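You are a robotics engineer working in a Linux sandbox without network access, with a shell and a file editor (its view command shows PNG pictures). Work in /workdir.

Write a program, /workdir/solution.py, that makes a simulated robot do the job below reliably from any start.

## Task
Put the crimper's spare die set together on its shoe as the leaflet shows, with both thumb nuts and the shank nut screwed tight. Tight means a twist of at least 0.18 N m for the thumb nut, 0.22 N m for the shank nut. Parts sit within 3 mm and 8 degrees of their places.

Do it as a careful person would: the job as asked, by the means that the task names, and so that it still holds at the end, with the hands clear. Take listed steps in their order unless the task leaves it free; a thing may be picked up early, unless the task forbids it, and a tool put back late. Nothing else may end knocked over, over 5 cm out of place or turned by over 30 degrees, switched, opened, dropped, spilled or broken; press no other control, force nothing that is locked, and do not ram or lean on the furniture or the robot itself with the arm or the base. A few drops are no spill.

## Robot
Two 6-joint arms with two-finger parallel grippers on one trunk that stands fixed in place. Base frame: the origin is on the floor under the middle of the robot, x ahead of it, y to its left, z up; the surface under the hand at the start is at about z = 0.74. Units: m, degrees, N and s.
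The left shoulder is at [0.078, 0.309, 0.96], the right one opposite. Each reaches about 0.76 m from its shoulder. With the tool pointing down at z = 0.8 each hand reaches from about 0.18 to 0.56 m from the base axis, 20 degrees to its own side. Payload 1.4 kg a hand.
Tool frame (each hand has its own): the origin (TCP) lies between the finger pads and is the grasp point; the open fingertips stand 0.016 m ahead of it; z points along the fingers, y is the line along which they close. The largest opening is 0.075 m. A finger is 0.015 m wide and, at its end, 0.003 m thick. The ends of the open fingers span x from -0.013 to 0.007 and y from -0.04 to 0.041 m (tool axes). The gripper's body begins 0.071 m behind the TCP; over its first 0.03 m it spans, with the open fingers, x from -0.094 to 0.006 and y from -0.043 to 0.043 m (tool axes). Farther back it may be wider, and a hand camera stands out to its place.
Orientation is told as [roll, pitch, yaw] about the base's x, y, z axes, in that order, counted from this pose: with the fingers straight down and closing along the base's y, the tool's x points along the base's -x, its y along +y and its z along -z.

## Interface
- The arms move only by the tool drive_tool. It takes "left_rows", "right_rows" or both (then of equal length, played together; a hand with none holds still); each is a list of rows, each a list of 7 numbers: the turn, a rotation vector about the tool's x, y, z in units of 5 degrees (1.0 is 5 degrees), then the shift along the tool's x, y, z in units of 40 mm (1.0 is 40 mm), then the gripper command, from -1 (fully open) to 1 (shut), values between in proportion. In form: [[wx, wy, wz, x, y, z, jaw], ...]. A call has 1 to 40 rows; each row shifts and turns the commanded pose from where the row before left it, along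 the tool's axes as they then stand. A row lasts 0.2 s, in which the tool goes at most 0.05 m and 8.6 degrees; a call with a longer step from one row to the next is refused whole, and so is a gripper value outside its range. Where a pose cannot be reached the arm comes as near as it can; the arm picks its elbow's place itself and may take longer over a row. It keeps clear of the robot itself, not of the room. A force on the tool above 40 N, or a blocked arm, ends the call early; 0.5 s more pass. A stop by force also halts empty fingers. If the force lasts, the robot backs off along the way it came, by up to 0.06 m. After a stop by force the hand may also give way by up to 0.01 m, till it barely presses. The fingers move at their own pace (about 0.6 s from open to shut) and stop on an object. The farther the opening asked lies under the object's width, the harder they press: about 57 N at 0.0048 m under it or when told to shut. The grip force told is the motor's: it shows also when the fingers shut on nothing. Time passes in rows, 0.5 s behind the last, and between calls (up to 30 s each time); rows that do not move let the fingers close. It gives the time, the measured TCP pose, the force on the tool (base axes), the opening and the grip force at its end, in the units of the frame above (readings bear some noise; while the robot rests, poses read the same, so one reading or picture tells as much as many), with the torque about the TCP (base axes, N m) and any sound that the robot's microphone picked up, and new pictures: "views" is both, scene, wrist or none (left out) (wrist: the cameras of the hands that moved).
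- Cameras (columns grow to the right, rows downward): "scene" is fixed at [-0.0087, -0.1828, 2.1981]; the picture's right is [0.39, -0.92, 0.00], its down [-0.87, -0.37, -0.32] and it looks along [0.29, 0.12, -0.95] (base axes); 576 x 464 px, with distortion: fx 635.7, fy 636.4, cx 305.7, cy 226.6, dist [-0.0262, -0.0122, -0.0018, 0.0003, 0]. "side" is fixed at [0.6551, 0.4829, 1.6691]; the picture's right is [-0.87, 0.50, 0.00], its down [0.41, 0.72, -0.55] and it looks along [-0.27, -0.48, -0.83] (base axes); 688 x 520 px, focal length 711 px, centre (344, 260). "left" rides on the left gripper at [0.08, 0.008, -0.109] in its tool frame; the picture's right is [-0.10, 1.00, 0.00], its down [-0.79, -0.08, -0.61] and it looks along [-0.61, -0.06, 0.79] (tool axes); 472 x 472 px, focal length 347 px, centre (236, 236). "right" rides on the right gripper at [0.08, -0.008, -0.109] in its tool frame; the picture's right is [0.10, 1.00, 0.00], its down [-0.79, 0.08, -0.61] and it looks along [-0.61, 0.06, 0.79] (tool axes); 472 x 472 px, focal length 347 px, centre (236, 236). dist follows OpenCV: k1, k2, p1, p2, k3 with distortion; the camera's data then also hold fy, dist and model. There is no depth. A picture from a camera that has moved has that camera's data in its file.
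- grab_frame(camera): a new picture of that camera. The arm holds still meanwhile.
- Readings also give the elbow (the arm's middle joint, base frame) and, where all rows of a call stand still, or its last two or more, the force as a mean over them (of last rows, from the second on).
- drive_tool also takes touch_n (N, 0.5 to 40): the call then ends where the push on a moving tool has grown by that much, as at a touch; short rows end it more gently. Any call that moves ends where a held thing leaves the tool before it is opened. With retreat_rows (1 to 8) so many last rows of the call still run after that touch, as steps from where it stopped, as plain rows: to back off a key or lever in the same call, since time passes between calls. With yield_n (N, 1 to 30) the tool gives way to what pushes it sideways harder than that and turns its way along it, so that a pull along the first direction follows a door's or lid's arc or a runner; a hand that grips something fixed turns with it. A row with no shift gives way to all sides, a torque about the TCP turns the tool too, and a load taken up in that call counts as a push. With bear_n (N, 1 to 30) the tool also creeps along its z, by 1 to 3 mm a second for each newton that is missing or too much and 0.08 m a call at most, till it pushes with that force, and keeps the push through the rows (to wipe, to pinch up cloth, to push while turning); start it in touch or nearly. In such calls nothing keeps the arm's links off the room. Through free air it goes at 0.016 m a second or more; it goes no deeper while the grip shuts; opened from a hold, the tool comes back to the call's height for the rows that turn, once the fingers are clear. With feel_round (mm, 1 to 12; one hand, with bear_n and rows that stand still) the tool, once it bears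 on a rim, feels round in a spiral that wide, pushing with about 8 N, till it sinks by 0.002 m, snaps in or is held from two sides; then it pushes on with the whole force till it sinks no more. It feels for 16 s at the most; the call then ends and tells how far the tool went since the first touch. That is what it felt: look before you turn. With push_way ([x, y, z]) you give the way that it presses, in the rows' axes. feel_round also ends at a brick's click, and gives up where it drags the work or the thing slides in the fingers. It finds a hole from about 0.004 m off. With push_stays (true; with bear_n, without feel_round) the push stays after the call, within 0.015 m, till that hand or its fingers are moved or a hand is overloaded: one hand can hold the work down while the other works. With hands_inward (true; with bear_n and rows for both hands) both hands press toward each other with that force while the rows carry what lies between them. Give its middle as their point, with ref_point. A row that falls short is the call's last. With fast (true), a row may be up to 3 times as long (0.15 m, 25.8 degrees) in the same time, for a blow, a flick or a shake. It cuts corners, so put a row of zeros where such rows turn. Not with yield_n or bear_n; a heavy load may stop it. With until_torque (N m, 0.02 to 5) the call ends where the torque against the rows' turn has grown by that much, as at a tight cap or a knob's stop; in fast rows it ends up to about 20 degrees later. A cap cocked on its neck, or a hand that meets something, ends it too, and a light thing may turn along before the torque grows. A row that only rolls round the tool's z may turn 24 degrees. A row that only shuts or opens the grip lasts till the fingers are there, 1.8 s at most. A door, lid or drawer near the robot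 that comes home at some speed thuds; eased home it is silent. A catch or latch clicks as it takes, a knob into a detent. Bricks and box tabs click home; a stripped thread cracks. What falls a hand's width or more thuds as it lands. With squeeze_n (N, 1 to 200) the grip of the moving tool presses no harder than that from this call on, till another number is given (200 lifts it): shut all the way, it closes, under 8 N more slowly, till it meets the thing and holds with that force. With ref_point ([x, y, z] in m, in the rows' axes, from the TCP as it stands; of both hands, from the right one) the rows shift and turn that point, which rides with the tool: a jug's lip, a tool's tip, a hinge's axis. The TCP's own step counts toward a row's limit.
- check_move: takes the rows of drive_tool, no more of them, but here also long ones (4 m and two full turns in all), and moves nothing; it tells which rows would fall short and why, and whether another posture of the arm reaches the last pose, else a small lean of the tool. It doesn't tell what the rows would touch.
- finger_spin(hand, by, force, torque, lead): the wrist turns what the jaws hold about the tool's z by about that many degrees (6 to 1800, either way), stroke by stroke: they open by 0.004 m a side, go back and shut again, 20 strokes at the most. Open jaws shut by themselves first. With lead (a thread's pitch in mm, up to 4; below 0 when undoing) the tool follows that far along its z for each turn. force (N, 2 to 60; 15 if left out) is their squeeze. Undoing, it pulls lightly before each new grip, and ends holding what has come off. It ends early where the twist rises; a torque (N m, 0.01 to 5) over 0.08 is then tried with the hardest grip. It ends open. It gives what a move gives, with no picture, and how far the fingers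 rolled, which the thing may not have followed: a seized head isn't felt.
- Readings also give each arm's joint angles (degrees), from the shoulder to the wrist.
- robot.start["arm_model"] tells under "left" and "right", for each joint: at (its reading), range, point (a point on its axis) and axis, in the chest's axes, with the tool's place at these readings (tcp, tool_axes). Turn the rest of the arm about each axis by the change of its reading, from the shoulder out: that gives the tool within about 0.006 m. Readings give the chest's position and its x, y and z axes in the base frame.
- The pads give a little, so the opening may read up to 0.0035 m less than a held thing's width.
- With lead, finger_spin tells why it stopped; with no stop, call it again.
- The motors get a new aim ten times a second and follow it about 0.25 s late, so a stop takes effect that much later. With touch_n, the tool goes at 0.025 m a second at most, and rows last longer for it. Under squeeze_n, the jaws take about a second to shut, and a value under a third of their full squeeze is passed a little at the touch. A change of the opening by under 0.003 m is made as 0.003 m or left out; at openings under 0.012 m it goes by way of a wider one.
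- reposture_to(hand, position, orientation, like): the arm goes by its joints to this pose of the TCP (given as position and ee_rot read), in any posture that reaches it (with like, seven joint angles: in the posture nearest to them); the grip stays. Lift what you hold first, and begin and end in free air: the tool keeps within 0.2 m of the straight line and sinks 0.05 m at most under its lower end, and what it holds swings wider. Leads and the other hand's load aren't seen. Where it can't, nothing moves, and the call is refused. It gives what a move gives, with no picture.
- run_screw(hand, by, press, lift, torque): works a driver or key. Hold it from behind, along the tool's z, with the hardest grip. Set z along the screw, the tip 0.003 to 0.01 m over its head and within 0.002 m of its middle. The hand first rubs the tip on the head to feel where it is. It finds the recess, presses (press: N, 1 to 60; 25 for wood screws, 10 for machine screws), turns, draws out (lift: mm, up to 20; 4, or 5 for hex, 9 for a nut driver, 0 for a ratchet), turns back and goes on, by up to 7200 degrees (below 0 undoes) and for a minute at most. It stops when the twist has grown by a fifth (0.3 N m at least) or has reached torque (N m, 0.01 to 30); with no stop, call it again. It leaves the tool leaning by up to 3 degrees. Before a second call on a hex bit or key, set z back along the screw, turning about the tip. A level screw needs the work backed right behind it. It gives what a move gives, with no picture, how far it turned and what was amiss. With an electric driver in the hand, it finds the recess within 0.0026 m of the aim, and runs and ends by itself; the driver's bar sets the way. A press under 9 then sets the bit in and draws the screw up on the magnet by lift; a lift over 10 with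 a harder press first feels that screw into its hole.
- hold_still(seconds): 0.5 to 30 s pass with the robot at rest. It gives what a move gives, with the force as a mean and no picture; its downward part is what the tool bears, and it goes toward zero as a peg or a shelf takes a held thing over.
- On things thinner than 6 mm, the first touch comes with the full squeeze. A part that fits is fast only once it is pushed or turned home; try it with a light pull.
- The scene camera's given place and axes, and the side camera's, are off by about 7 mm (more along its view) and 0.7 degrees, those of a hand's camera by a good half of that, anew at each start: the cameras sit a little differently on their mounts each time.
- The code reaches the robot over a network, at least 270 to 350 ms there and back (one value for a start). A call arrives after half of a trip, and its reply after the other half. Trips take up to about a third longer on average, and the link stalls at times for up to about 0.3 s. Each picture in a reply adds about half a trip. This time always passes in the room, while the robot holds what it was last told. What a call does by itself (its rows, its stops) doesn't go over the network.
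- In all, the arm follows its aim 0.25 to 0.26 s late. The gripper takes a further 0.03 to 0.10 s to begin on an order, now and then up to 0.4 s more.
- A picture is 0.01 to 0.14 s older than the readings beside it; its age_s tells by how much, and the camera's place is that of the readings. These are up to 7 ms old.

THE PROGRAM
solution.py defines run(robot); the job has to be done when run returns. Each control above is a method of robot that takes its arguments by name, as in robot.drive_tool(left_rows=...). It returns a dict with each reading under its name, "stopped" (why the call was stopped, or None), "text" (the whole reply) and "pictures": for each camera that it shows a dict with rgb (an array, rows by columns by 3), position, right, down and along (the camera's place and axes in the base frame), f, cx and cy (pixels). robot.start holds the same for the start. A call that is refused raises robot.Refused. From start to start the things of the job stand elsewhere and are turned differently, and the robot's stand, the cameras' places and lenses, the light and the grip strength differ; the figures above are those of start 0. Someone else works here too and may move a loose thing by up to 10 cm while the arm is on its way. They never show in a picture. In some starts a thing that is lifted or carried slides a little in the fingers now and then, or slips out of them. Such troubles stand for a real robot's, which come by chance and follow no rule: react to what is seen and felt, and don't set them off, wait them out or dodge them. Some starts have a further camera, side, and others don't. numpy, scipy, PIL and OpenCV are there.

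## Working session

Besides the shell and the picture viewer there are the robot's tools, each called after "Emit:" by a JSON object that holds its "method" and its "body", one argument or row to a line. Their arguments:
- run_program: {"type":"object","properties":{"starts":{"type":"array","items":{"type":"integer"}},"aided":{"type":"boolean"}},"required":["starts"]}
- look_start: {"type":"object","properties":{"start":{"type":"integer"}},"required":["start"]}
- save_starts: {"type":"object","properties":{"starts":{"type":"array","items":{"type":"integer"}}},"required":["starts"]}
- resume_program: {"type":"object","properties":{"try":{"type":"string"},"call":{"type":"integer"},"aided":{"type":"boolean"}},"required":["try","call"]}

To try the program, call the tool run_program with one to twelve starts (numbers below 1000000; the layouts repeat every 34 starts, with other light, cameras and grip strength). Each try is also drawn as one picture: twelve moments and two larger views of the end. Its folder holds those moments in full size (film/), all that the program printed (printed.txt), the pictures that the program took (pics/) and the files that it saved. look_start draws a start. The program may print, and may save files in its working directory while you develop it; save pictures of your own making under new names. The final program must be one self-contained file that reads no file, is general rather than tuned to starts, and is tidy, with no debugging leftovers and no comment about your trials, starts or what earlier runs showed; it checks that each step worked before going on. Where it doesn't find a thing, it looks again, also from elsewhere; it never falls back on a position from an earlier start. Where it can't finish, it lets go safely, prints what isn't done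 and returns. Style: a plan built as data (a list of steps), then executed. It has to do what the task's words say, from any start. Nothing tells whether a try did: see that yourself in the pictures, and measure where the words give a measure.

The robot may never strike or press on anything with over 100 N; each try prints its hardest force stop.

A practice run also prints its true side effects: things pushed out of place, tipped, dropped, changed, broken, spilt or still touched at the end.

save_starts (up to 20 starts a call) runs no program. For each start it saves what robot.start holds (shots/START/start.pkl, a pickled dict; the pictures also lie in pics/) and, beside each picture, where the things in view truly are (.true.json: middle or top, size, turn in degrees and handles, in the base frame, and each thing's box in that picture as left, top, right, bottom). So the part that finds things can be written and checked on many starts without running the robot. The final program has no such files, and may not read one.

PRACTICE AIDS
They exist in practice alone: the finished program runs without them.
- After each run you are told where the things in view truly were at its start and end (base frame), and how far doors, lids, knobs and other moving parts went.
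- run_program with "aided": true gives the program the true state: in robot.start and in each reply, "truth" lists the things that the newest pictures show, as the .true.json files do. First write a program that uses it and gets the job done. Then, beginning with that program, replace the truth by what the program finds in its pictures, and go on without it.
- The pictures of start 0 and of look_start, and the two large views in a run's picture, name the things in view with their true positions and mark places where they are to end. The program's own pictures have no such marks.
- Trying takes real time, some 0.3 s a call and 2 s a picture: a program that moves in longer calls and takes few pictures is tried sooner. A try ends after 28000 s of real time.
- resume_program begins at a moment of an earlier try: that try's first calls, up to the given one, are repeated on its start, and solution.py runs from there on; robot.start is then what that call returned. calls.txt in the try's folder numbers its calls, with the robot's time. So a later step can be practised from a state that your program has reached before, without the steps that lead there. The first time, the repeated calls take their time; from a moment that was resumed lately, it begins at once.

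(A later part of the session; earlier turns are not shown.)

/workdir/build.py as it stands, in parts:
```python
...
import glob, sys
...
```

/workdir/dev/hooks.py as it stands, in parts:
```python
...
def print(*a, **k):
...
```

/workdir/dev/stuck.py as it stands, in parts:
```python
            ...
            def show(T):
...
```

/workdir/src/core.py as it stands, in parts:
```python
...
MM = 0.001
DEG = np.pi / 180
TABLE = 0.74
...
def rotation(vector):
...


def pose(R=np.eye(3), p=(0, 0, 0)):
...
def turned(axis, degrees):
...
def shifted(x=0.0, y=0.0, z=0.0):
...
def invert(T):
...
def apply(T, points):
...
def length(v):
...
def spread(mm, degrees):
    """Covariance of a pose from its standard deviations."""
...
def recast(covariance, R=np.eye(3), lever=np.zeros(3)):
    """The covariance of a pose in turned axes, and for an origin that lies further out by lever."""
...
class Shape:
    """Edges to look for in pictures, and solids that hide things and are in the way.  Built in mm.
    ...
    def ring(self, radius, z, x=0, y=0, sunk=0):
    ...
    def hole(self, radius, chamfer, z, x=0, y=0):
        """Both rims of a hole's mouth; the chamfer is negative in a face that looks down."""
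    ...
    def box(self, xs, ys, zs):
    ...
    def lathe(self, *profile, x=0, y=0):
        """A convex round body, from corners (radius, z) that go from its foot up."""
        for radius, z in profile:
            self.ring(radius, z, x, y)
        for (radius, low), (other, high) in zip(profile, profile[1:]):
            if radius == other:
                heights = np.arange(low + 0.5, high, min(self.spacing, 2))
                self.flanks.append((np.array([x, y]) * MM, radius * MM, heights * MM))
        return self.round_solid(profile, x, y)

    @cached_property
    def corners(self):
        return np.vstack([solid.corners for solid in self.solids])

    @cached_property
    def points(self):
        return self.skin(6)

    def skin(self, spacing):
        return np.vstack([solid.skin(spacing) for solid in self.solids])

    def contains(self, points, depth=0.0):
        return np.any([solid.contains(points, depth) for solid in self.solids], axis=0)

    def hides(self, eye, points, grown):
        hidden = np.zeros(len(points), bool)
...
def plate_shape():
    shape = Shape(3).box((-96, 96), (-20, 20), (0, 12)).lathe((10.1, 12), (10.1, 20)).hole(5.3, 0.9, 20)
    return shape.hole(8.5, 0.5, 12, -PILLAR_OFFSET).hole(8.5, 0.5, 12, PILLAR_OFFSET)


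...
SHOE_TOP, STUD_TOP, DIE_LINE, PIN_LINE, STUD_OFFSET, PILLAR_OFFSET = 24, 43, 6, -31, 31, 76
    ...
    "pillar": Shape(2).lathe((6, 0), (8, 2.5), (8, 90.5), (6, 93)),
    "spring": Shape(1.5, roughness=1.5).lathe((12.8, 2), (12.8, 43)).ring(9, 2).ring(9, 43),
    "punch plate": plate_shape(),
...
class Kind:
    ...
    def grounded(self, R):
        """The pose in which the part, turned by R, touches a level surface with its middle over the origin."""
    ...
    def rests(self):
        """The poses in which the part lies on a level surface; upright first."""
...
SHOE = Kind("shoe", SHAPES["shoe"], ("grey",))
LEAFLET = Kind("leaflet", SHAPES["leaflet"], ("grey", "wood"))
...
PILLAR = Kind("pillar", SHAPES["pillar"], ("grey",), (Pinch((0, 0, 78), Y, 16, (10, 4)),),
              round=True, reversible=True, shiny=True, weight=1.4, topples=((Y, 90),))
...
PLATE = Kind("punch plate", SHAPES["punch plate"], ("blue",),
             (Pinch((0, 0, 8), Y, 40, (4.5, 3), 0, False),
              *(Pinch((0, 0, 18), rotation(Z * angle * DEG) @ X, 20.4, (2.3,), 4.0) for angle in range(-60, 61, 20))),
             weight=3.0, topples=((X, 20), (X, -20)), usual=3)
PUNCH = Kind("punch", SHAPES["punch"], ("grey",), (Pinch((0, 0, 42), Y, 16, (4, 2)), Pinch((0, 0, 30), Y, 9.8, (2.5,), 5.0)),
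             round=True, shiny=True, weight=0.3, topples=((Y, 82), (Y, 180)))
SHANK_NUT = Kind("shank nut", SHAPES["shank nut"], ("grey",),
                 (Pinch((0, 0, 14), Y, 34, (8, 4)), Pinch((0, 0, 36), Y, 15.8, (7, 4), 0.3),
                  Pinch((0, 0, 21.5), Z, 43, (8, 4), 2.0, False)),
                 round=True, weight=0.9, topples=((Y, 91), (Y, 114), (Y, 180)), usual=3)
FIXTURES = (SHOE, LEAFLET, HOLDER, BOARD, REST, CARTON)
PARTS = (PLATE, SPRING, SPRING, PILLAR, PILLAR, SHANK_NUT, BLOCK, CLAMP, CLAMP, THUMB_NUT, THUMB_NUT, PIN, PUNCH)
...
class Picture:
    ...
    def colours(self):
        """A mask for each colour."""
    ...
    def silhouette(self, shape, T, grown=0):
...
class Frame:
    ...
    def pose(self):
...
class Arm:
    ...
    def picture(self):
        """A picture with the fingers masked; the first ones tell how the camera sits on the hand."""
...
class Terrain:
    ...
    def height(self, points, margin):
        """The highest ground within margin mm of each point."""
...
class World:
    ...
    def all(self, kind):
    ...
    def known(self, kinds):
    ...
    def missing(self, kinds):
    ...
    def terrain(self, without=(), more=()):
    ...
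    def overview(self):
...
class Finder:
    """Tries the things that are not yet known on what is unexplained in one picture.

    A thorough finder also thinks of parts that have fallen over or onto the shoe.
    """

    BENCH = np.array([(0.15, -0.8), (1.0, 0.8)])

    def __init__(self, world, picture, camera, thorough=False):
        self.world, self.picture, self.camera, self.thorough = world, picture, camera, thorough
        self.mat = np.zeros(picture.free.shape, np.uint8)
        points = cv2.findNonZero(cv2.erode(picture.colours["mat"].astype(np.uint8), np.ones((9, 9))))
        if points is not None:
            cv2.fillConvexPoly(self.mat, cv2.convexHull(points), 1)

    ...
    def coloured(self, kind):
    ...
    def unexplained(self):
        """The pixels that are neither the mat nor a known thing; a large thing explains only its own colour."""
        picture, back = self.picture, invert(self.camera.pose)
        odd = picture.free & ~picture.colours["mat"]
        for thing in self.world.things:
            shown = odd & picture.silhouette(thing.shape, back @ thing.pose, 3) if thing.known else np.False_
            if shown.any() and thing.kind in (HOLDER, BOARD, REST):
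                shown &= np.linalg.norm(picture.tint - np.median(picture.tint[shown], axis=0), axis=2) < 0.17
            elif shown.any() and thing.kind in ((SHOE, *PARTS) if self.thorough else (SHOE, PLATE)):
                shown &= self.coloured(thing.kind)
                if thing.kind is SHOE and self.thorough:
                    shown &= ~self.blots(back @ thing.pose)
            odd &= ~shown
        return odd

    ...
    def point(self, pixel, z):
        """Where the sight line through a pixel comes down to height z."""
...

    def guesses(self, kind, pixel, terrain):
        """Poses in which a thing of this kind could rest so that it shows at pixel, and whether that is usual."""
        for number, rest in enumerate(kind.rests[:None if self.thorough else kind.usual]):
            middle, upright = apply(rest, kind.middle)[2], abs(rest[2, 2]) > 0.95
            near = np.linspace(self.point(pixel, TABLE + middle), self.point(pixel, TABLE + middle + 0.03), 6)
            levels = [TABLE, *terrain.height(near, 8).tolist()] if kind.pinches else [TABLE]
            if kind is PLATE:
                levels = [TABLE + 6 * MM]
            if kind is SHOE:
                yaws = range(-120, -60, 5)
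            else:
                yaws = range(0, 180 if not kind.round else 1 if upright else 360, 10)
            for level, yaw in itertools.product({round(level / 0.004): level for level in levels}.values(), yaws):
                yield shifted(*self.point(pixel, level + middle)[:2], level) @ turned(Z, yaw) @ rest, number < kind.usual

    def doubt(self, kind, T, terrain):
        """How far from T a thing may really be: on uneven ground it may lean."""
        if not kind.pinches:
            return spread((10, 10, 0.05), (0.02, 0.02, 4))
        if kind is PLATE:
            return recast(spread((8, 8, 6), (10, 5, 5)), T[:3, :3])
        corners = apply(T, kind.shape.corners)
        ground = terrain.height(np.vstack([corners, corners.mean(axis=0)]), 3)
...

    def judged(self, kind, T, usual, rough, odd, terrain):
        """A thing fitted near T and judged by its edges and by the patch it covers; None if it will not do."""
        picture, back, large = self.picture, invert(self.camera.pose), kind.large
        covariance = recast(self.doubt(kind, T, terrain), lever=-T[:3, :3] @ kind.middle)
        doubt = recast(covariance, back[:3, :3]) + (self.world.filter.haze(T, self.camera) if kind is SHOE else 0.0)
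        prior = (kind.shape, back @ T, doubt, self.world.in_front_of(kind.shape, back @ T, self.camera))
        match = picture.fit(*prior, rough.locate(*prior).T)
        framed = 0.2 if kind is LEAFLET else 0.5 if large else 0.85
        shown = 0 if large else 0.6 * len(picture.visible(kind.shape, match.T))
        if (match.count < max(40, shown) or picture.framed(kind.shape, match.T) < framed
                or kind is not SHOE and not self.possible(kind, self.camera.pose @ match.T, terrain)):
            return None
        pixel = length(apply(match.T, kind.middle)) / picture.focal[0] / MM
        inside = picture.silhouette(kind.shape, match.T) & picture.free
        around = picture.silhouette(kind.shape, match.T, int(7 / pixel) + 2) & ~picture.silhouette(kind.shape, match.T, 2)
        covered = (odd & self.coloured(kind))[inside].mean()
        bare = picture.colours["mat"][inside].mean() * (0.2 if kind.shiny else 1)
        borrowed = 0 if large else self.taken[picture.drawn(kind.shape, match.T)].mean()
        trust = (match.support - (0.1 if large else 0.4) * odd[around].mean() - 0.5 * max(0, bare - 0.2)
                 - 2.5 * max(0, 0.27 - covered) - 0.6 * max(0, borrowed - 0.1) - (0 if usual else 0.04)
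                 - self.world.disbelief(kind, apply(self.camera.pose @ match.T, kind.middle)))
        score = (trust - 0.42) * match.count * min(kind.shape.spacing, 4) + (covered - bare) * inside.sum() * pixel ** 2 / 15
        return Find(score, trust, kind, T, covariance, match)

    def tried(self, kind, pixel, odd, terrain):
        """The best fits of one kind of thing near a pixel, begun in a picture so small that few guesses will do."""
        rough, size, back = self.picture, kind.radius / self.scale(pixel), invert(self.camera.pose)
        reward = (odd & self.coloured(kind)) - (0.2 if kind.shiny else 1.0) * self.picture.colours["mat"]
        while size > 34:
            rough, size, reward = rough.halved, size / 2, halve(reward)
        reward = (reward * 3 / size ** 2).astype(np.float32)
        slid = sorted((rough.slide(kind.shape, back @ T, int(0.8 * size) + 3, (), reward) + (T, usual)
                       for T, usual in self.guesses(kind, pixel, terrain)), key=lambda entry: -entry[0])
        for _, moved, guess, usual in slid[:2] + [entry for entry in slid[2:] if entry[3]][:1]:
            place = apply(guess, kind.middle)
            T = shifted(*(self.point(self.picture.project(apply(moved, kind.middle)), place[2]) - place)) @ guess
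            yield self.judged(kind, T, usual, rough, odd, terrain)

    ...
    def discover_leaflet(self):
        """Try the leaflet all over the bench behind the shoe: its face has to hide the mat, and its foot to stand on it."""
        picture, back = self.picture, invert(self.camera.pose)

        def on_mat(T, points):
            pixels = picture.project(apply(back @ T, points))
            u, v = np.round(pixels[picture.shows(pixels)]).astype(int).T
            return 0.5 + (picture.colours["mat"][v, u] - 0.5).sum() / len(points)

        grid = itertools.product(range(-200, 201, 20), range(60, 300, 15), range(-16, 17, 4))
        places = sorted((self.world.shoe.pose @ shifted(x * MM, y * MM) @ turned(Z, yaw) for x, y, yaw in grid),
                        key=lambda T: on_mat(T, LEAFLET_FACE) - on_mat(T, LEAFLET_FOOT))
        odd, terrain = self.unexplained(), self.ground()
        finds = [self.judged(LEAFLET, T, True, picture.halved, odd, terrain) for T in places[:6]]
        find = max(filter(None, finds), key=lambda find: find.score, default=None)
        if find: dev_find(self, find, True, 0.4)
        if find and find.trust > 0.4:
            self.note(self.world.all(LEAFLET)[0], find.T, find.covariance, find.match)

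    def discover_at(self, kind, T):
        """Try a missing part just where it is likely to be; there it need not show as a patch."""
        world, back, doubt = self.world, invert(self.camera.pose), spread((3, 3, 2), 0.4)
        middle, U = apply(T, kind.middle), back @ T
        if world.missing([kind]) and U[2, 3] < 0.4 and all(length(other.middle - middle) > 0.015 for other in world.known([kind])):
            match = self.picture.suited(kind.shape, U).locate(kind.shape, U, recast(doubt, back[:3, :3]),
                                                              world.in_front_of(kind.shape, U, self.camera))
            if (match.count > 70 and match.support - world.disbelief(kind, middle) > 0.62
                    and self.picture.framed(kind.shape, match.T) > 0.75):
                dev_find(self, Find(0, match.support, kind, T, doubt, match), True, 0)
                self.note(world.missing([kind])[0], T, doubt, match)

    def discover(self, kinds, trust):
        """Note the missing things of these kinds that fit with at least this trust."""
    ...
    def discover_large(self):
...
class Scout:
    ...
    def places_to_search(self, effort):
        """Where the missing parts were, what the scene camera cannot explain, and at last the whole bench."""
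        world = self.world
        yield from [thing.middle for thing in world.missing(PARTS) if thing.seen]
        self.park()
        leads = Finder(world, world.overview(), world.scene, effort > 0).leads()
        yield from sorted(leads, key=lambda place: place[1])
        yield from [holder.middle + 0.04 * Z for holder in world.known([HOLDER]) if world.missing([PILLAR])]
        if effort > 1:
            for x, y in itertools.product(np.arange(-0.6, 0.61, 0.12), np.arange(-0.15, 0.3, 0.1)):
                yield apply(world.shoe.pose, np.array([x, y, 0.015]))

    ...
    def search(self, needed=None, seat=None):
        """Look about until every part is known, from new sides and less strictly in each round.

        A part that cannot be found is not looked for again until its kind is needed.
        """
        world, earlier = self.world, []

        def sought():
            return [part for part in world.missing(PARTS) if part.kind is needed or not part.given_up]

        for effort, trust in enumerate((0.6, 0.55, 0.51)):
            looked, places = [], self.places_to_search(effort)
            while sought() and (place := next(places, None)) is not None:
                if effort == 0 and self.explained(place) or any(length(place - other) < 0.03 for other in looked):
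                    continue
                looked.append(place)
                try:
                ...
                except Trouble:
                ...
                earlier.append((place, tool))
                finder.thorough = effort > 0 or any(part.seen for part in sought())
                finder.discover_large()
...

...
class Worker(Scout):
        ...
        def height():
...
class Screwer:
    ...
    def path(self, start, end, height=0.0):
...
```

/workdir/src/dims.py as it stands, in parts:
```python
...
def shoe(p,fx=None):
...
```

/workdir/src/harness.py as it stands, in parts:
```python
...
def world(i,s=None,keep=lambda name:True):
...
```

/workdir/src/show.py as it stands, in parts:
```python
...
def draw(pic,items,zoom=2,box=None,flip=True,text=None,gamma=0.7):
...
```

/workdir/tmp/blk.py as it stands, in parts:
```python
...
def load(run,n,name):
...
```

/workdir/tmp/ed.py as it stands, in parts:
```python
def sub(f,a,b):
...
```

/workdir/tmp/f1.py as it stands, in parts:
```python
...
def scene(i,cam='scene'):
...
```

View /workdir/tmp/m1.png

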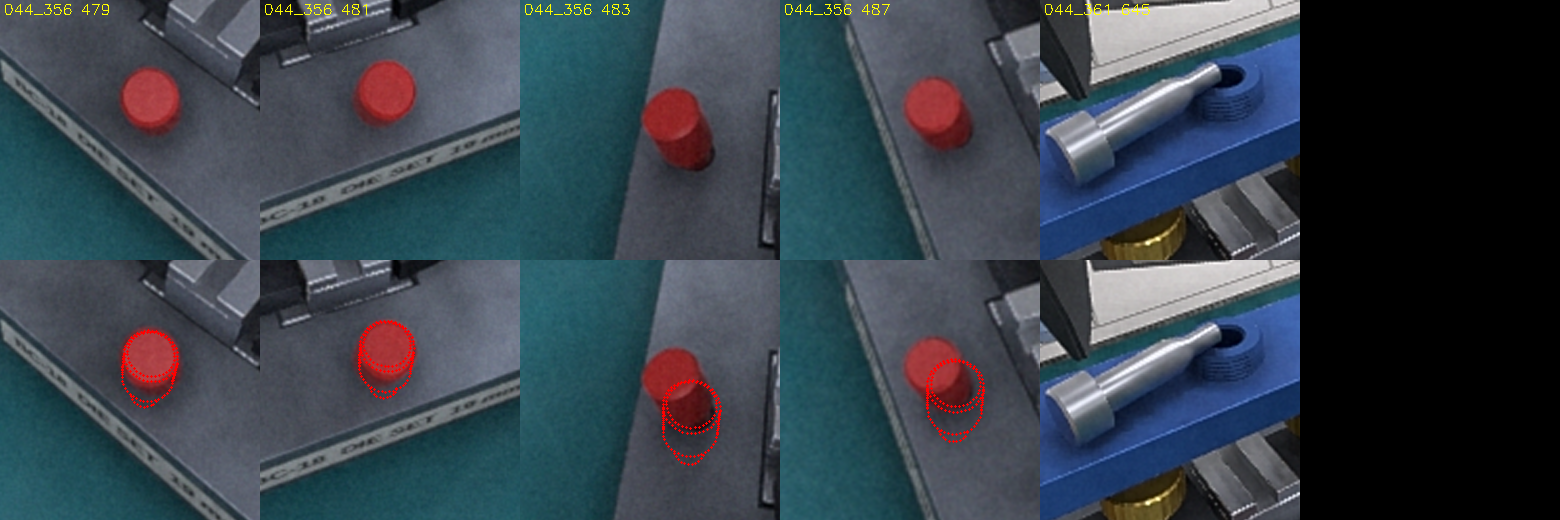

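View /workdir/tmp/m.png

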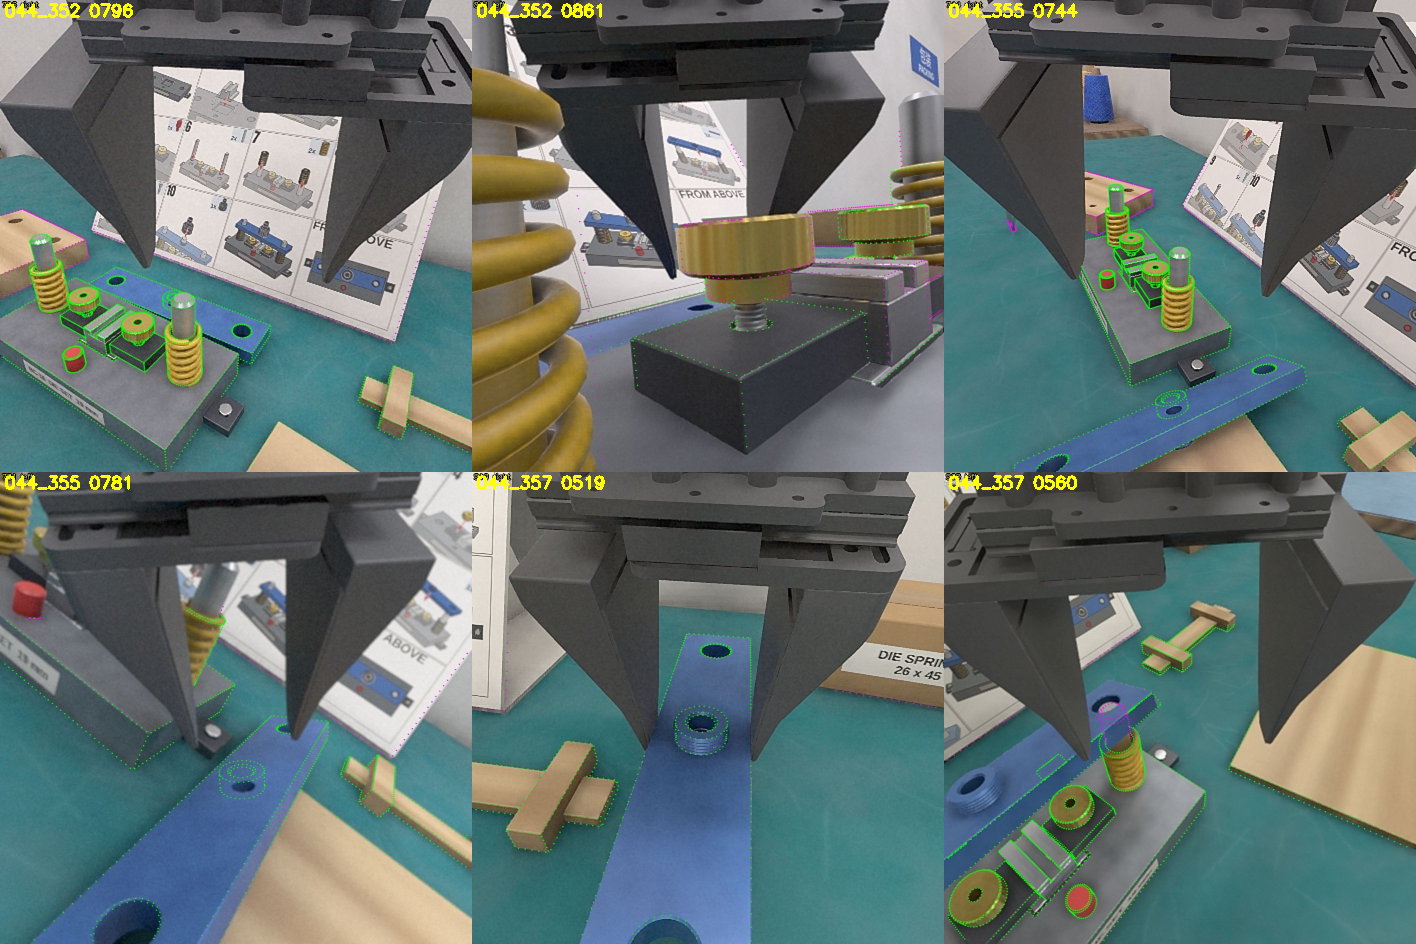

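```bash
cd /workdir && cat tmp/ed.py; cat > tmp/e1.py <<'E'
import sys; sys.path.insert(0,'tmp')
from ed import sub
sub('20','''    shape = Shape(3).box((-96, 96), (-20, 20), (0, 12)).lathe((10.1, 12), (10.1, 20)).hole(5.3, 0.9, 20)
    return shape.hole(8.5, 0.5, 12, -PILLAR_OFFSET).hole(8.5, 0.5, 12, PILLAR_OFFSET)
''','''    shape = Shape(3).box((-96, 96), (-20, 20), (0, 12)).lathe((10.1, 12), (10.1, 20)).hole(5.3, 0.9, 20).ring(5.3, 0)
    for x in (-PILLAR_OFFSET, PILLAR_OFFSET):
        shape.hole(8.5, 0.5, 12, x).hole(8.5, -0.5, 0, x)
    return shape
''')
sub('20','Shape(1.5, roughness=1.5)','Shape(1.5, 0.93, roughness=1.5)')
sub('25','''    @cached_property
    def grips(self):''','''    @cached_property
    def leanings(self):
        """Poses in between the rests, in which the part may lean on something."""
        return [self.grounded(rotation(axis * angle * DEG) @ rest[:3, :3])
                for rest in self.rests for axis in ((Y,) if self.round else (X, Y)) for angle in (-22, 22)]

    @cached_property
    def grips(self):''')
sub('25','weight=3.0, topples=((X, 20), (X, -20)), usual=3)','weight=3.0, topples=tuple((X, angle) for angle in (20, -20, 90, -90, 145, -145, 180)), usual=3)')
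sub('65','''    A thorough finder also thinks of parts that have fallen over or onto the shoe.
''','''    With an effort of 1 it also thinks of parts that have fallen over or onto others, with 2 of those that lean.
''')
sub('65','''camera, thorough=False):
        self.world, self.picture, self.camera, self.thorough = world, picture, camera, thorough''','''camera, effort=0):
        self.world, self.picture, self.camera, self.effort = world, picture, camera, effort''')
sub('65','''        odd = picture.free & ~picture.colours["mat"]
        for thing in self.world.things:
            shown = odd & picture.silhouette(thing.shape, back @ thing.pose, 3) if thing.known else np.False_
''','''        odd = picture.free & ~picture.colours["mat"]
        roofed = np.any([picture.silhouette(PLATE.shape, back @ plate.pose, -2)
                         for plate in self.world.known([PLATE]) if plate.seat], axis=0)
        for thing in self.world.known(FIXTURES + PARTS):
            shown = odd & picture.silhouette(thing.shape, back @ thing.pose, 3)
            if thing.kind not in (PLATE, PILLAR, PUNCH, SHANK_NUT):
                shown &= ~roofed
''')
sub('65','((SHOE, *PARTS) if self.thorough else','((SHOE, *PARTS) if self.effort else')
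sub('65','if thing.kind is SHOE and self.thorough:','if thing.kind is SHOE and self.effort:')
sub('65','''    def guesses(self, kind, pixel, terrain):
        """Poses in which a thing of this kind could rest so that it shows at pixel, and whether that is usual."""
        for number, rest in enumerate(kind.rests[:None if self.thorough else kind.usual]):
            middle, upright = apply(rest, kind.middle)[2], abs(rest[2, 2]) > 0.95
            near = np.linspace(self.point(pixel, TABLE + middle), self.point(pixel, TABLE + middle + 0.03), 6)
            levels = [TABLE, *terrain.height(near, 8).tolist()] if kind.pinches else [TABLE]
            if kind is PLATE:
                levels = [TABLE + 6 * MM]
            if kind is SHOE:
                yaws = range(-120, -60, 5)
            else:
                yaws = range(0, 180 if not kind.round else 1 if upright else 360, 10)
            for level, yaw in itertools.product({round(level / 0.004): level for level in levels}.values(), yaws):
                yield shifted(*self.point(pixel, level + middle)[:2], level) @ turned(Z, yaw) @ rest, number < kind.usual

    def doubt(self, kind, T, terrain):
        """How far from T a thing may really be: on uneven ground it may lean."""
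        if not kind.pinches:
            return spread((10, 10, 0.05), (0.02, 0.02, 4))
        if kind is PLATE:
            return recast(spread((8, 8, 6), (10, 5, 5)), T[:3, :3])
''','''    def levels(self, kind, pixel, middle, terrain):
        """The heights at which a thing whose middle is so far above its foot could stand, to show at pixel."""
        if kind is PLATE:
            return TABLE + np.array((6, 30, 55, 78, 97) if self.effort else (6,)) * MM
        heights = TABLE + np.arange(0, 100 if self.effort else 31, 6) * MM
        ground = terrain.height(np.array([self.point(pixel, height + middle) for height in heights]), 8)
        levels = [TABLE, *ground[abs(ground - heights) < 0.03].tolist()] if kind.pinches else [TABLE]
        return {round(level / 0.004): level for level in levels}.values()

    def guesses(self, kind, pixel, terrain):
        """Poses in which a thing of this kind could rest so that it shows at pixel, each with that rest's number."""
        leanings = kind.leanings if kind.pinches and self.effort > 1 else []
        for number, rest in enumerate(kind.rests[:None if self.effort else kind.usual] + leanings):
            middle, upright = apply(rest, kind.middle)[2], abs(rest[2, 2]) > 0.95
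            if kind is SHOE:
                yaws = range(-120, -60, 5)
            else:
                yaws = range(0, 180 if not kind.round else 1 if upright else 360, 10)
            for level, yaw in itertools.product(self.levels(kind, pixel, middle, terrain), yaws):
                yield shifted(*self.point(pixel, level + middle)[:2], level) @ turned(Z, yaw) @ rest, number

    def doubt(self, kind, T, leaning, terrain):
        """How far from T a thing may really be: on uneven ground it may lean."""
        if not kind.pinches:
            return spread((10, 10, 0.05), (0.02, 0.02, 4))
        if kind is PLATE:
            return recast(spread((8, 8, 6), (10, 5, 5)), T[:3, :3])
        if leaning:
            return spread((8, 8, 7), 10)
''')
sub('65','def judged(self, kind, T, usual, rough, odd, terrain):','def judged(self, kind, T, rest, rough, odd, terrain):')
sub('65','self.doubt(kind, T, terrain), lever','self.doubt(kind, T, rest >= len(kind.rests), terrain), lever')
sub('65','''        trust = (match.support - (0.1 if large else 0.4) * odd[around].mean() - 0.5 * max(0, bare - 0.2)
                 - 2.5 * max(0, 0.27 - covered) - 0.6 * max(0, borrowed - 0.1) - (0 if usual else 0.04)
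''','''        left_over = 0.1 * odd[around].mean() if large else 0.4 * (odd * self.mat)[around].mean()
        rarity = 0.04 * (rest >= kind.usual) + 0.03 * (rest >= len(kind.rests))
        trust = (match.support - left_over - rarity - 0.5 * max(0, bare - 0.2)
                 - 2.5 * max(0, 0.27 - covered) - 0.6 * max(0, borrowed - 0.1)
''')
sub('65','''(), reward) + (T, usual)
                       for T, usual in self.guesses(kind, pixel, terrain)), key=lambda entry: -entry[0])
        for _, moved, guess, usual in slid[:2] + [entry for entry in slid[2:] if entry[3]][:1]:
''','''(), reward) + (T, rest)
                       for T, rest in self.guesses(kind, pixel, terrain)), key=lambda entry: -entry[0])
        others = {}
        for entry in slid[2:]:
            others.setdefault(max(entry[3], kind.usual - 1), entry)
        usual = [others.pop(kind.usual - 1)] if kind.usual - 1 in others else []
        for _, moved, guess, rest in slid[:2] + usual + list(others.values())[:6 if kind.large else 2]:
''')
sub('65','yield self.judged(kind, T, usual, rough','yield self.judged(kind, T, rest, rough')
sub('65','self.judged(LEAFLET, T, True, picture','self.judged(LEAFLET, T, 0, picture')
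sub('65','''        if world.missing([kind]) and U[2, 3] < 0.4 and all(length(other.middle - middle) > 0.015 for other in world.known([kind])):
''','''        vacant = all(length(other.middle - middle) > 0.015 for other in world.known([kind]))
        if vacant and world.missing([kind]) and U[2, 3] < 0.4:
''')
sub('78','Finder(world, world.overview(), world.scene, effort > 0)','Finder(world, world.overview(), world.scene, effort)')
sub('78','finder.thorough = effort > 0 or any(part.seen for part in sought())','finder.effort = effort + any(part.seen for part in sought())')
E
python tmp/e1.py && python build.py dev/hooks.py
cat > tmp/fn.py <<'E'
"""finder on the pictures of a run: effort kind run:calls ... (the kind's loose things are forgotten first) -> tmp/m.png"""
import os; os.environ['OMP_NUM_THREADS']=os.environ['OPENBLAS_NUM_THREADS']='1'
import sys; sys.path.insert(0,'/workdir/src')
from harness import *
cv2.setNumThreads(1)
from multiprocessing import Pool
effort=int(sys.argv[1]); 
def job(a):
    name,run,n=a; S=runs.load(run); s=S[max(k for k in S if k<=n and S[k]['side']!='scene')]; p=runs.picture(s); w=world(int(run.split('_')[1]),s); f=Finder(w,p,w.scene,effort); log=[]
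    for t,seated in zip(w.things,s['seated']):
        t.seat=seated or None
        if t.kind.name==name and not seated and t.known and (name!='spring'): t.known=False
    def note(fi,find,thing,trust):
        T=fi.camera.pose@find.match.T
        if find.trust>.3: log.append('%s%s %.2f/%.2f %s t%.0f'%('*' if thing else '',find.kind.name,find.trust,find.match.support,np.round(apply(T,find.kind.middle),3),np.degrees(np.arccos(T[2,2]))))
    core.dev_find=note; before=[t.known for t in w.things]
    t=time.time(); f.discover_large(); f.discover(PARTS,.55); back=invert(w.scene.pose)
    im=show.draw(p,[(t.shape,back@t.pose,(0,255,0),[]) for t,b in zip(w.things,before) if t.known and not b],1,flip=True,text='%s %d'%(run,s['n']))
    return '%s %d %.0fs '%(run,s['n'],time.time()-t)+'; '.join(log), cv2.resize(im,(390,390),interpolation=cv2.INTER_AREA)
if __name__=='__main__':
    jobs=[]
    for a in sys.argv[2:]:
        if ':' not in a: name=a
        else: jobs+=[(name,a.split(':')[0],int(n)) for n in a.split(':')[1].split(',')]
    with Pool(2) as P: R=P.map(job,jobs,1)
    for r in R: print(r[0])
    ims=[r[1] for r in R]; ims+=[ims[0]*0]*(-len(ims)%4)
    cv2.imwrite('/workdir/tmp/m.png',np.vstack([np.hstack(ims[i:i+4]) for i in range(0,len(ims),4)])[...,::-1])
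E
python tmp/lg.py 044_352 770 800 200 | head -8;python tmp/lg.py 044_355 720 750 200 | head -8; python tmp/lg.py 044_357 515 700 200 | head -20
timeout 550 python tmp/fn.py 1 "punch plate" 044_352:796,800 044_355:744,748,781 044_357:525,560,600 spring 044_354:101,121,728,878
```

```text
def sub(f,a,b):
    f='/workdir/'+f if '/' in f else __import__('glob').glob('/workdir/parts/%s*'%f)[0]
    s=open(f).read(); assert s.count(a)==1,(f,s.count(a),a); open(f,'w').write(s.replace(a,b))
[770] done: spring over the right pillar
sits 174.4 -68.6 37.9; 
[773] t=2007 PICK punch plate left direct tilt 30 cost 2.7 opening 38.4; 
[785] place direct cost 1.0 drop 0 width 19.6 slid [0.1 0.2 -0.3 -0.6 0.2 -0.8]; 
[789] t=2053 DROP punch plate [0.59 0.07 0.87] width 0.0; 
[789] punch plate on the pillars: the left arm stopped: the held thing was let fall
[796] FOUND punch plate 0.70/0.70 at [0.649, 0.072, 0.758] tilt 0 sits 66.9 -60.7 2.2; 
[721] done: spring over the right pillar
sits 156.4 -63.2 88.0; 
[724] t=1971 PICK punch plate right direct tilt 49 cost 3.7 opening 38.4; 
[737] place direct cost 3.1 drop 0 width 19.7 slid [-1.1 0.1 -0.1 0.7 0.1 1.6]; 
[739] t=2023 DROP punch plate [0.6 -0.02 0.9 ] width 0.0; 
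[739] punch plate on the pillars: the right arm stopped: the held thing was let fall
[744] weak punch plate 0.56/0.56 at [0.548, -0.079, 0.761] tilt 32 
[744] FOUND punch plate 0.64/0.64 at [0.548, -0.079, 0.761] tilt 33 sits 158.0 -56.3 94.1; 
[519] place direct cost 1.2 drop 0 width 39.7 slid [2.2 -0. -0.3 -0. 0.5 0. ]; 
[521] t=1099 DROP punch plate [0.44 0.03 0.89] width 0.0; 
[521] punch plate on the pillars: the right arm stopped: the held thing was let fall
[560] FOUND punch plate 0.66/0.70 at [0.478, -0.019, 0.768] tilt 53 sits 57.0 -47.5 52.9; 
[562] FORGOT punch plate; 
[562] punch plate on the pillars: the punch plate is not where it was
[626] FOUND punch plate 0.66/0.72 at [0.506, 0.209, 0.764] tilt 47 sits 193.5 -52.2 46.8; 
[629] FORGOT punch plate; 
[629] punch plate on the pillars: the punch plate is not where it was
[692] FOUND punch plate 0.65/0.72 at [0.51, 0.265, 0.76] tilt 48 sits 247.9 -56.2 47.6; 
[695] FORGOT punch plate; 
[695] punch plate on the pillars: the punch plate is not where it was
044_352 796 4s *punch plate 0.76/0.81 [0.649 0.072 0.751] t180
044_352 800 4s *punch plate 0.74/0.79 [0.648 0.073 0.751] t180
044_355 744 4s *punch plate 0.47/0.52 [ 0.5   -0.089  0.758] t146; *punch plate 0.78/0.82 [ 0.548 -0.084  0.755] t147
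044_355 748 19s *punch plate 0.59/0.68 [ 0.543 -0.098  0.762] t127; *punch plate 0.39/0.43 [ 0.544 -0.098  0.764] t161; *punch plate 0.35/0.35 [ 0.535 -0.088  0.763] t16; *punch plate 0.40/0.44 [ 0.55  -0.089  0.754] t164; *punch plate 0.59/0.67 [ 0.561 -0.1    0.765] t127
044_355 781 10s *punch plate 0.53/0.59 [ 0.474 -0.081  0.75 ] t168; *punch plate 0.55/0.59 [ 0.551 -0.083  0.75 ] t170; *punch plate 0.53/0.59 [ 0.474 -0.081  0.75 ] t168; *punch plate 0.55/0.59 [ 0.551 -0.083  0.75 ] t170
044_357 519 16s 
044_357 560 3s *punch plate 0.71/0.72 [0.442 0.027 0.84 ] t18
044_357 600 3s *punch plate 0.76/0.76 [0.442 0.027 0.842] t17
044_354 101 0s *spring 0.63/0.65 [0.775 0.331 0.761] t0
044_354 121 0s *spring 0.67/0.69 [0.776 0.334 0.76 ] t0
044_354 728 0s *spring 0.70/0.70 [0.772 0.331 0.762] t0
044_354 878 0s *spring 0.74/0.75 [0.77  0.332 0.762] t0
```

```bash
cd /workdir && cp tmp/m.png tmp/m1.png; timeout 550 python tmp/fn.py 2 "stop pin" 044_356:479,481,483,487,500,520 punch 044_361:645,660,680,700 "punch plate" 044_357:626,692
```

```text
044_356 479 28s *stop pin 0.42/0.79 [ 0.455 -0.031  0.772] t16
044_356 481 19s *stop pin 0.55/0.79 [ 0.456 -0.031  0.771] t17
044_356 483 17s *stop pin 0.44/0.73 [ 0.456 -0.031  0.772] t17
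044_356 487 41s *stop pin 0.42/0.71 [ 0.456 -0.031  0.771] t17
044_356 499 33s thumb nut 0.39/0.46 [ 0.555 -0.248  0.755] t71
044_356 518 2s *stop pin 0.58/0.81 [ 0.455 -0.033  0.775] t17
044_361 645 21s *punch 0.78/0.82 [0.441 0.15  0.832] t94
044_361 660 13s 
044_361 680 0s 
044_361 700 0s 
044_357 626 9s *punch plate 0.63/0.69 [0.485 0.151 0.784] t47
044_357 692 10s *punch plate 0.75/0.80 [0.459 0.113 0.808] t47
```

View /workdir/tmp/m1.png

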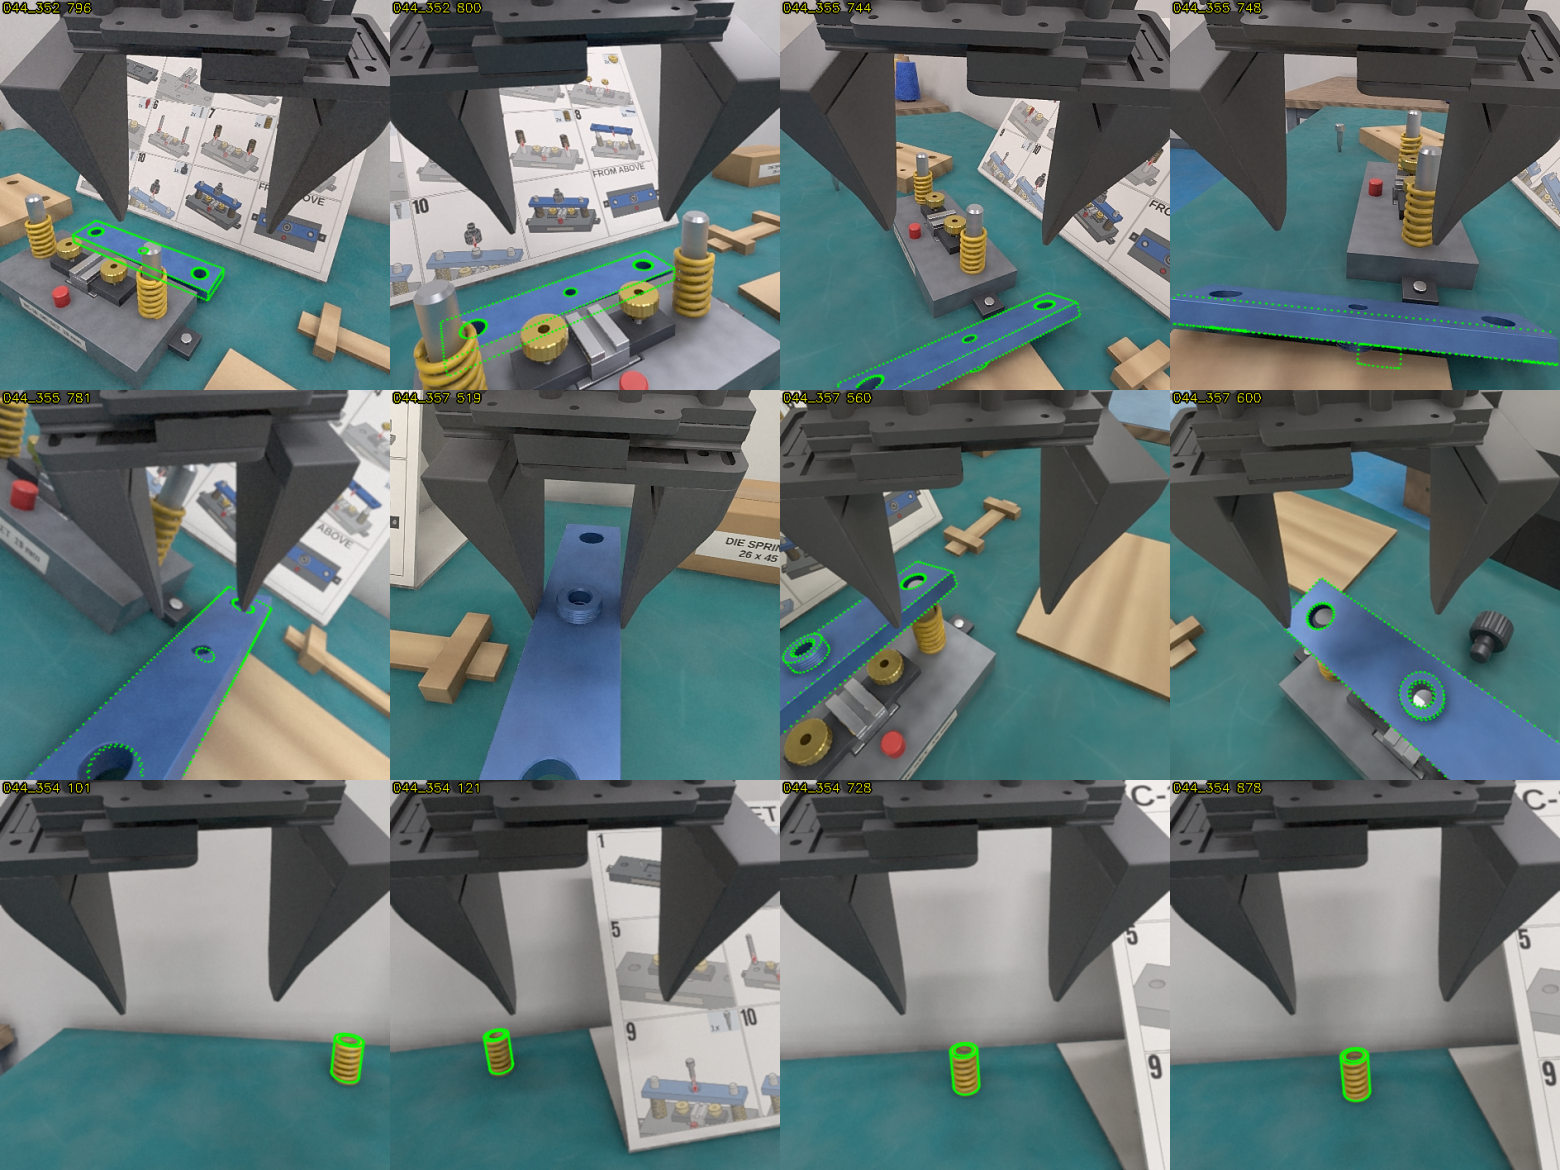

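View /workdir/tmp/m.png

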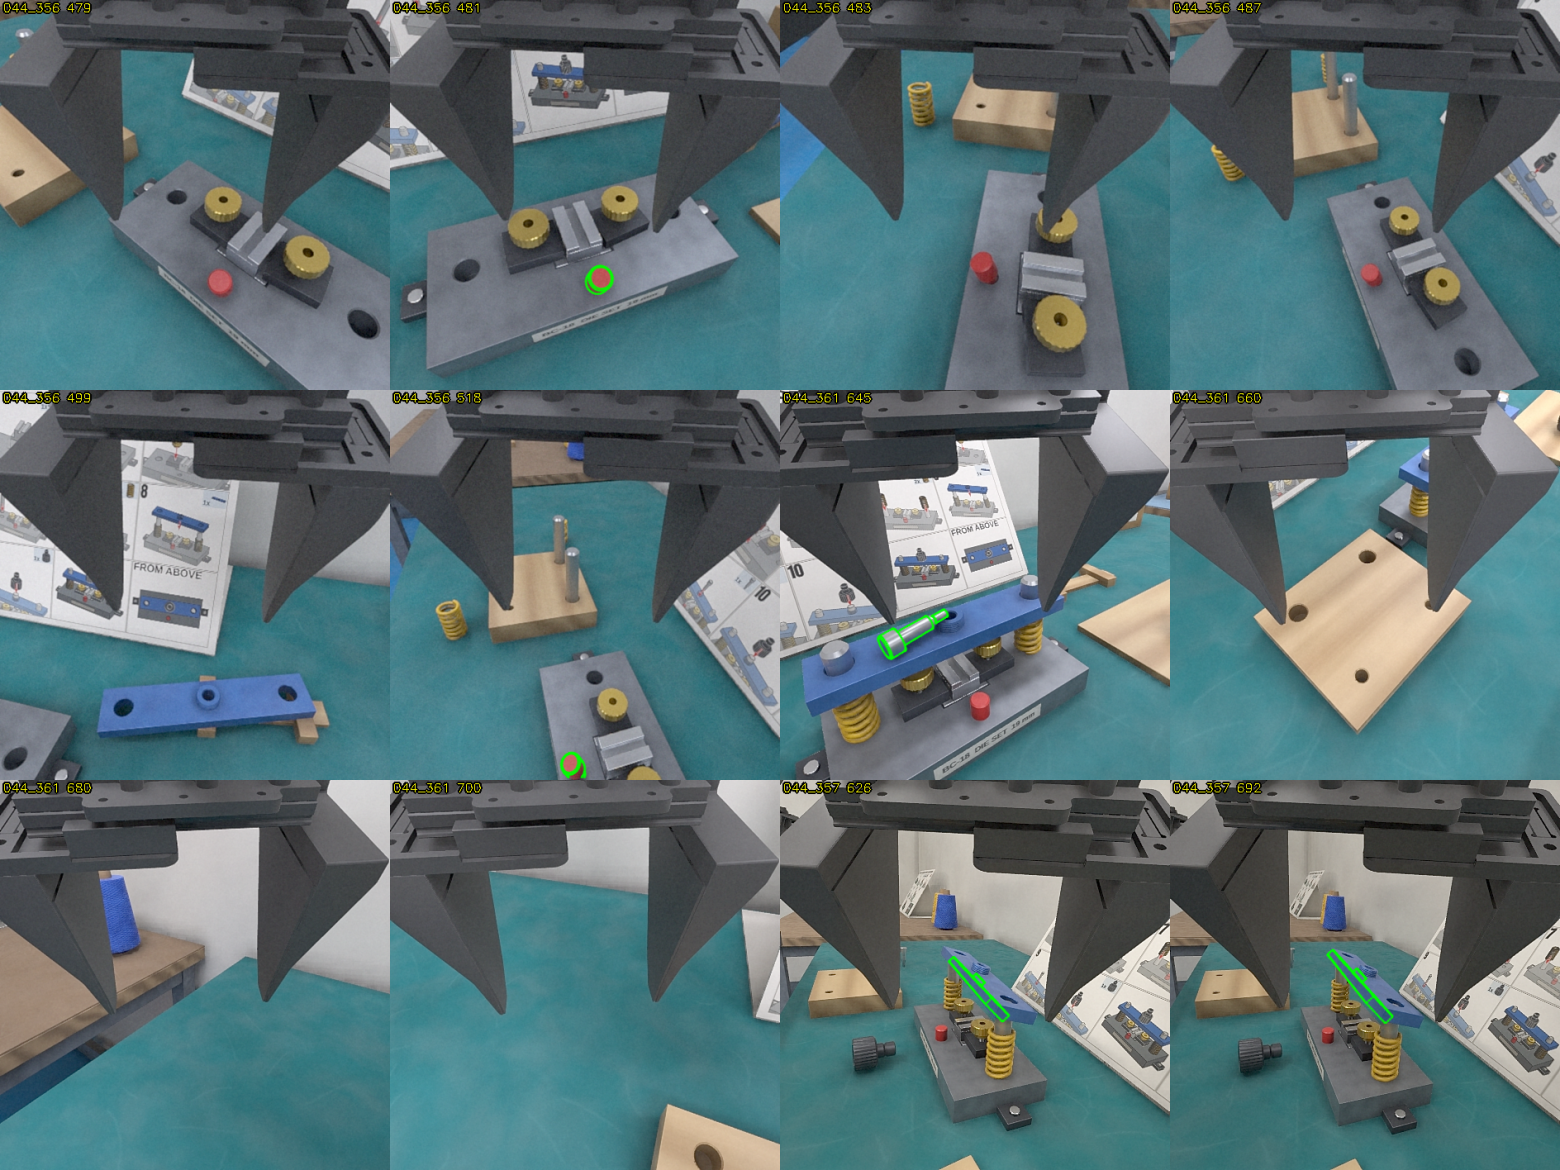

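```bash
cd /workdir && cat > tmp/e1.py <<'E'
import sys; sys.path.insert(0,'tmp')
from ed import sub
sub('65','''        covered = (odd & self.coloured(kind))[inside].mean()
''','''        own = odd & self.coloured(kind)
        covered, left_over = own[inside].mean(), (own * self.mat)[around].mean() * (0.4 if kind.pinches else 0.1)
''')
sub('65','''        left_over = 0.1 * odd[around].mean() if large else 0.4 * (odd * self.mat)[around].mean()
''','')
E
python tmp/e1.py && python build.py dev/hooks.py; cat > tmp/t1.py <<'E'
import sys; sys.argv=['x','2']; sys.path.insert(0,'tmp'); import fn; from harness import *
_j=Finder.judged
def j(self,kind,T,rest,*a):
    f=_j(self,kind,T,rest,*a)
    if kind is PLATE:
        print(rest,np.round(apply(T,kind.middle),3),np.round(T[:3,0],2), f and ('%.0f %.2f %.2f'%(f.score,f.trust,f.match.support),np.round(apply(self.camera.pose@f.match.T,kind.middle),3)))
    return f
Finder.judged=j
print(fn.job(('punch plate','044_357',692))[0])
E
python tmp/t1.py; timeout 400 python tmp/fn.py 2 "stop pin" 044_356:479,481,483,487
```

```text
1 [0.474 0.116 0.811] [0. 1. 0.] ('250 0.41 0.48', array([0.468, 0.094, 0.817]))
32 [0.466 0.092 0.807] [0. 1. 0.] None
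0 [0.481 0.118 0.805] [0. 1. 0.] None
9 [0.473 0.114 0.812] [0. 1. 0.] ('282 0.59 0.80', array([0.459, 0.112, 0.809]))
37 [0.463 0.09  0.808] [0. 1. 0.] None
17 [0.48  0.124 0.806] [0. 1. 0.] None
6 [0.449 0.018 0.832] [0. 1. 0.] ('2 0.35 0.54', array([0.451, 0.021, 0.832]))
12 [0.505 0.17  0.781] [0. 1. 0.] None
7 [0.468 0.091 0.805] [0. 1. 0.] ('234 0.40 0.51', array([0.464, 0.084, 0.811]))
1 [ 0.427 -0.009  0.853] [0. 1. 0.] ('301 0.56 0.56', array([ 0.43 , -0.002,  0.85 ]))
9 [ 0.426 -0.011  0.854] [0. 1. 0.] ('217 0.49 0.56', array([ 0.43 , -0.003,  0.851]))
1 [0.446 0.035 0.834] [0. 1. 0.] ('643 0.79 0.79', array([0.442, 0.03 , 0.84 ]))
32 [ 0.421 -0.026  0.849] [0. 1. 0.] ('-257 0.20 0.45', array([ 0.438, -0.046,  0.833]))
37 [ 0.42  -0.024  0.85 ] [0. 1. 0.] ('-265 0.20 0.45', array([ 0.439, -0.046,  0.832]))
9 [0.444 0.028 0.835] [0. 1. 0.] ('562 0.72 0.79', array([0.442, 0.029, 0.84 ]))
17 [0.452 0.038 0.829] [0. 1. 0.] ('564 0.72 0.79', array([0.442, 0.03 , 0.839]))
7 [0.445 0.018 0.828] [0. 1. 0.] ('544 0.74 0.78', array([0.44 , 0.03 , 0.832]))
12 [0.452 0.038 0.829] [0. 1. 0.] ('563 0.72 0.79', array([0.442, 0.03 , 0.839]))
044_357 692 16s *punch plate 0.59/0.80 [0.459 0.112 0.809] t47; *punch plate 0.79/0.79 [0.442 0.03  0.84 ] t17
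044_356 479 9s *stop pin 0.59/0.79 [ 0.455 -0.031  0.772] t16
044_356 481 17s *stop pin 0.59/0.79 [ 0.456 -0.031  0.771] t17
044_356 483 15s *stop pin 0.51/0.73 [ 0.456 -0.031  0.772] t17
044_356 487 42s *stop pin 0.48/0.71 [ 0.456 -0.031  0.771] t17
```

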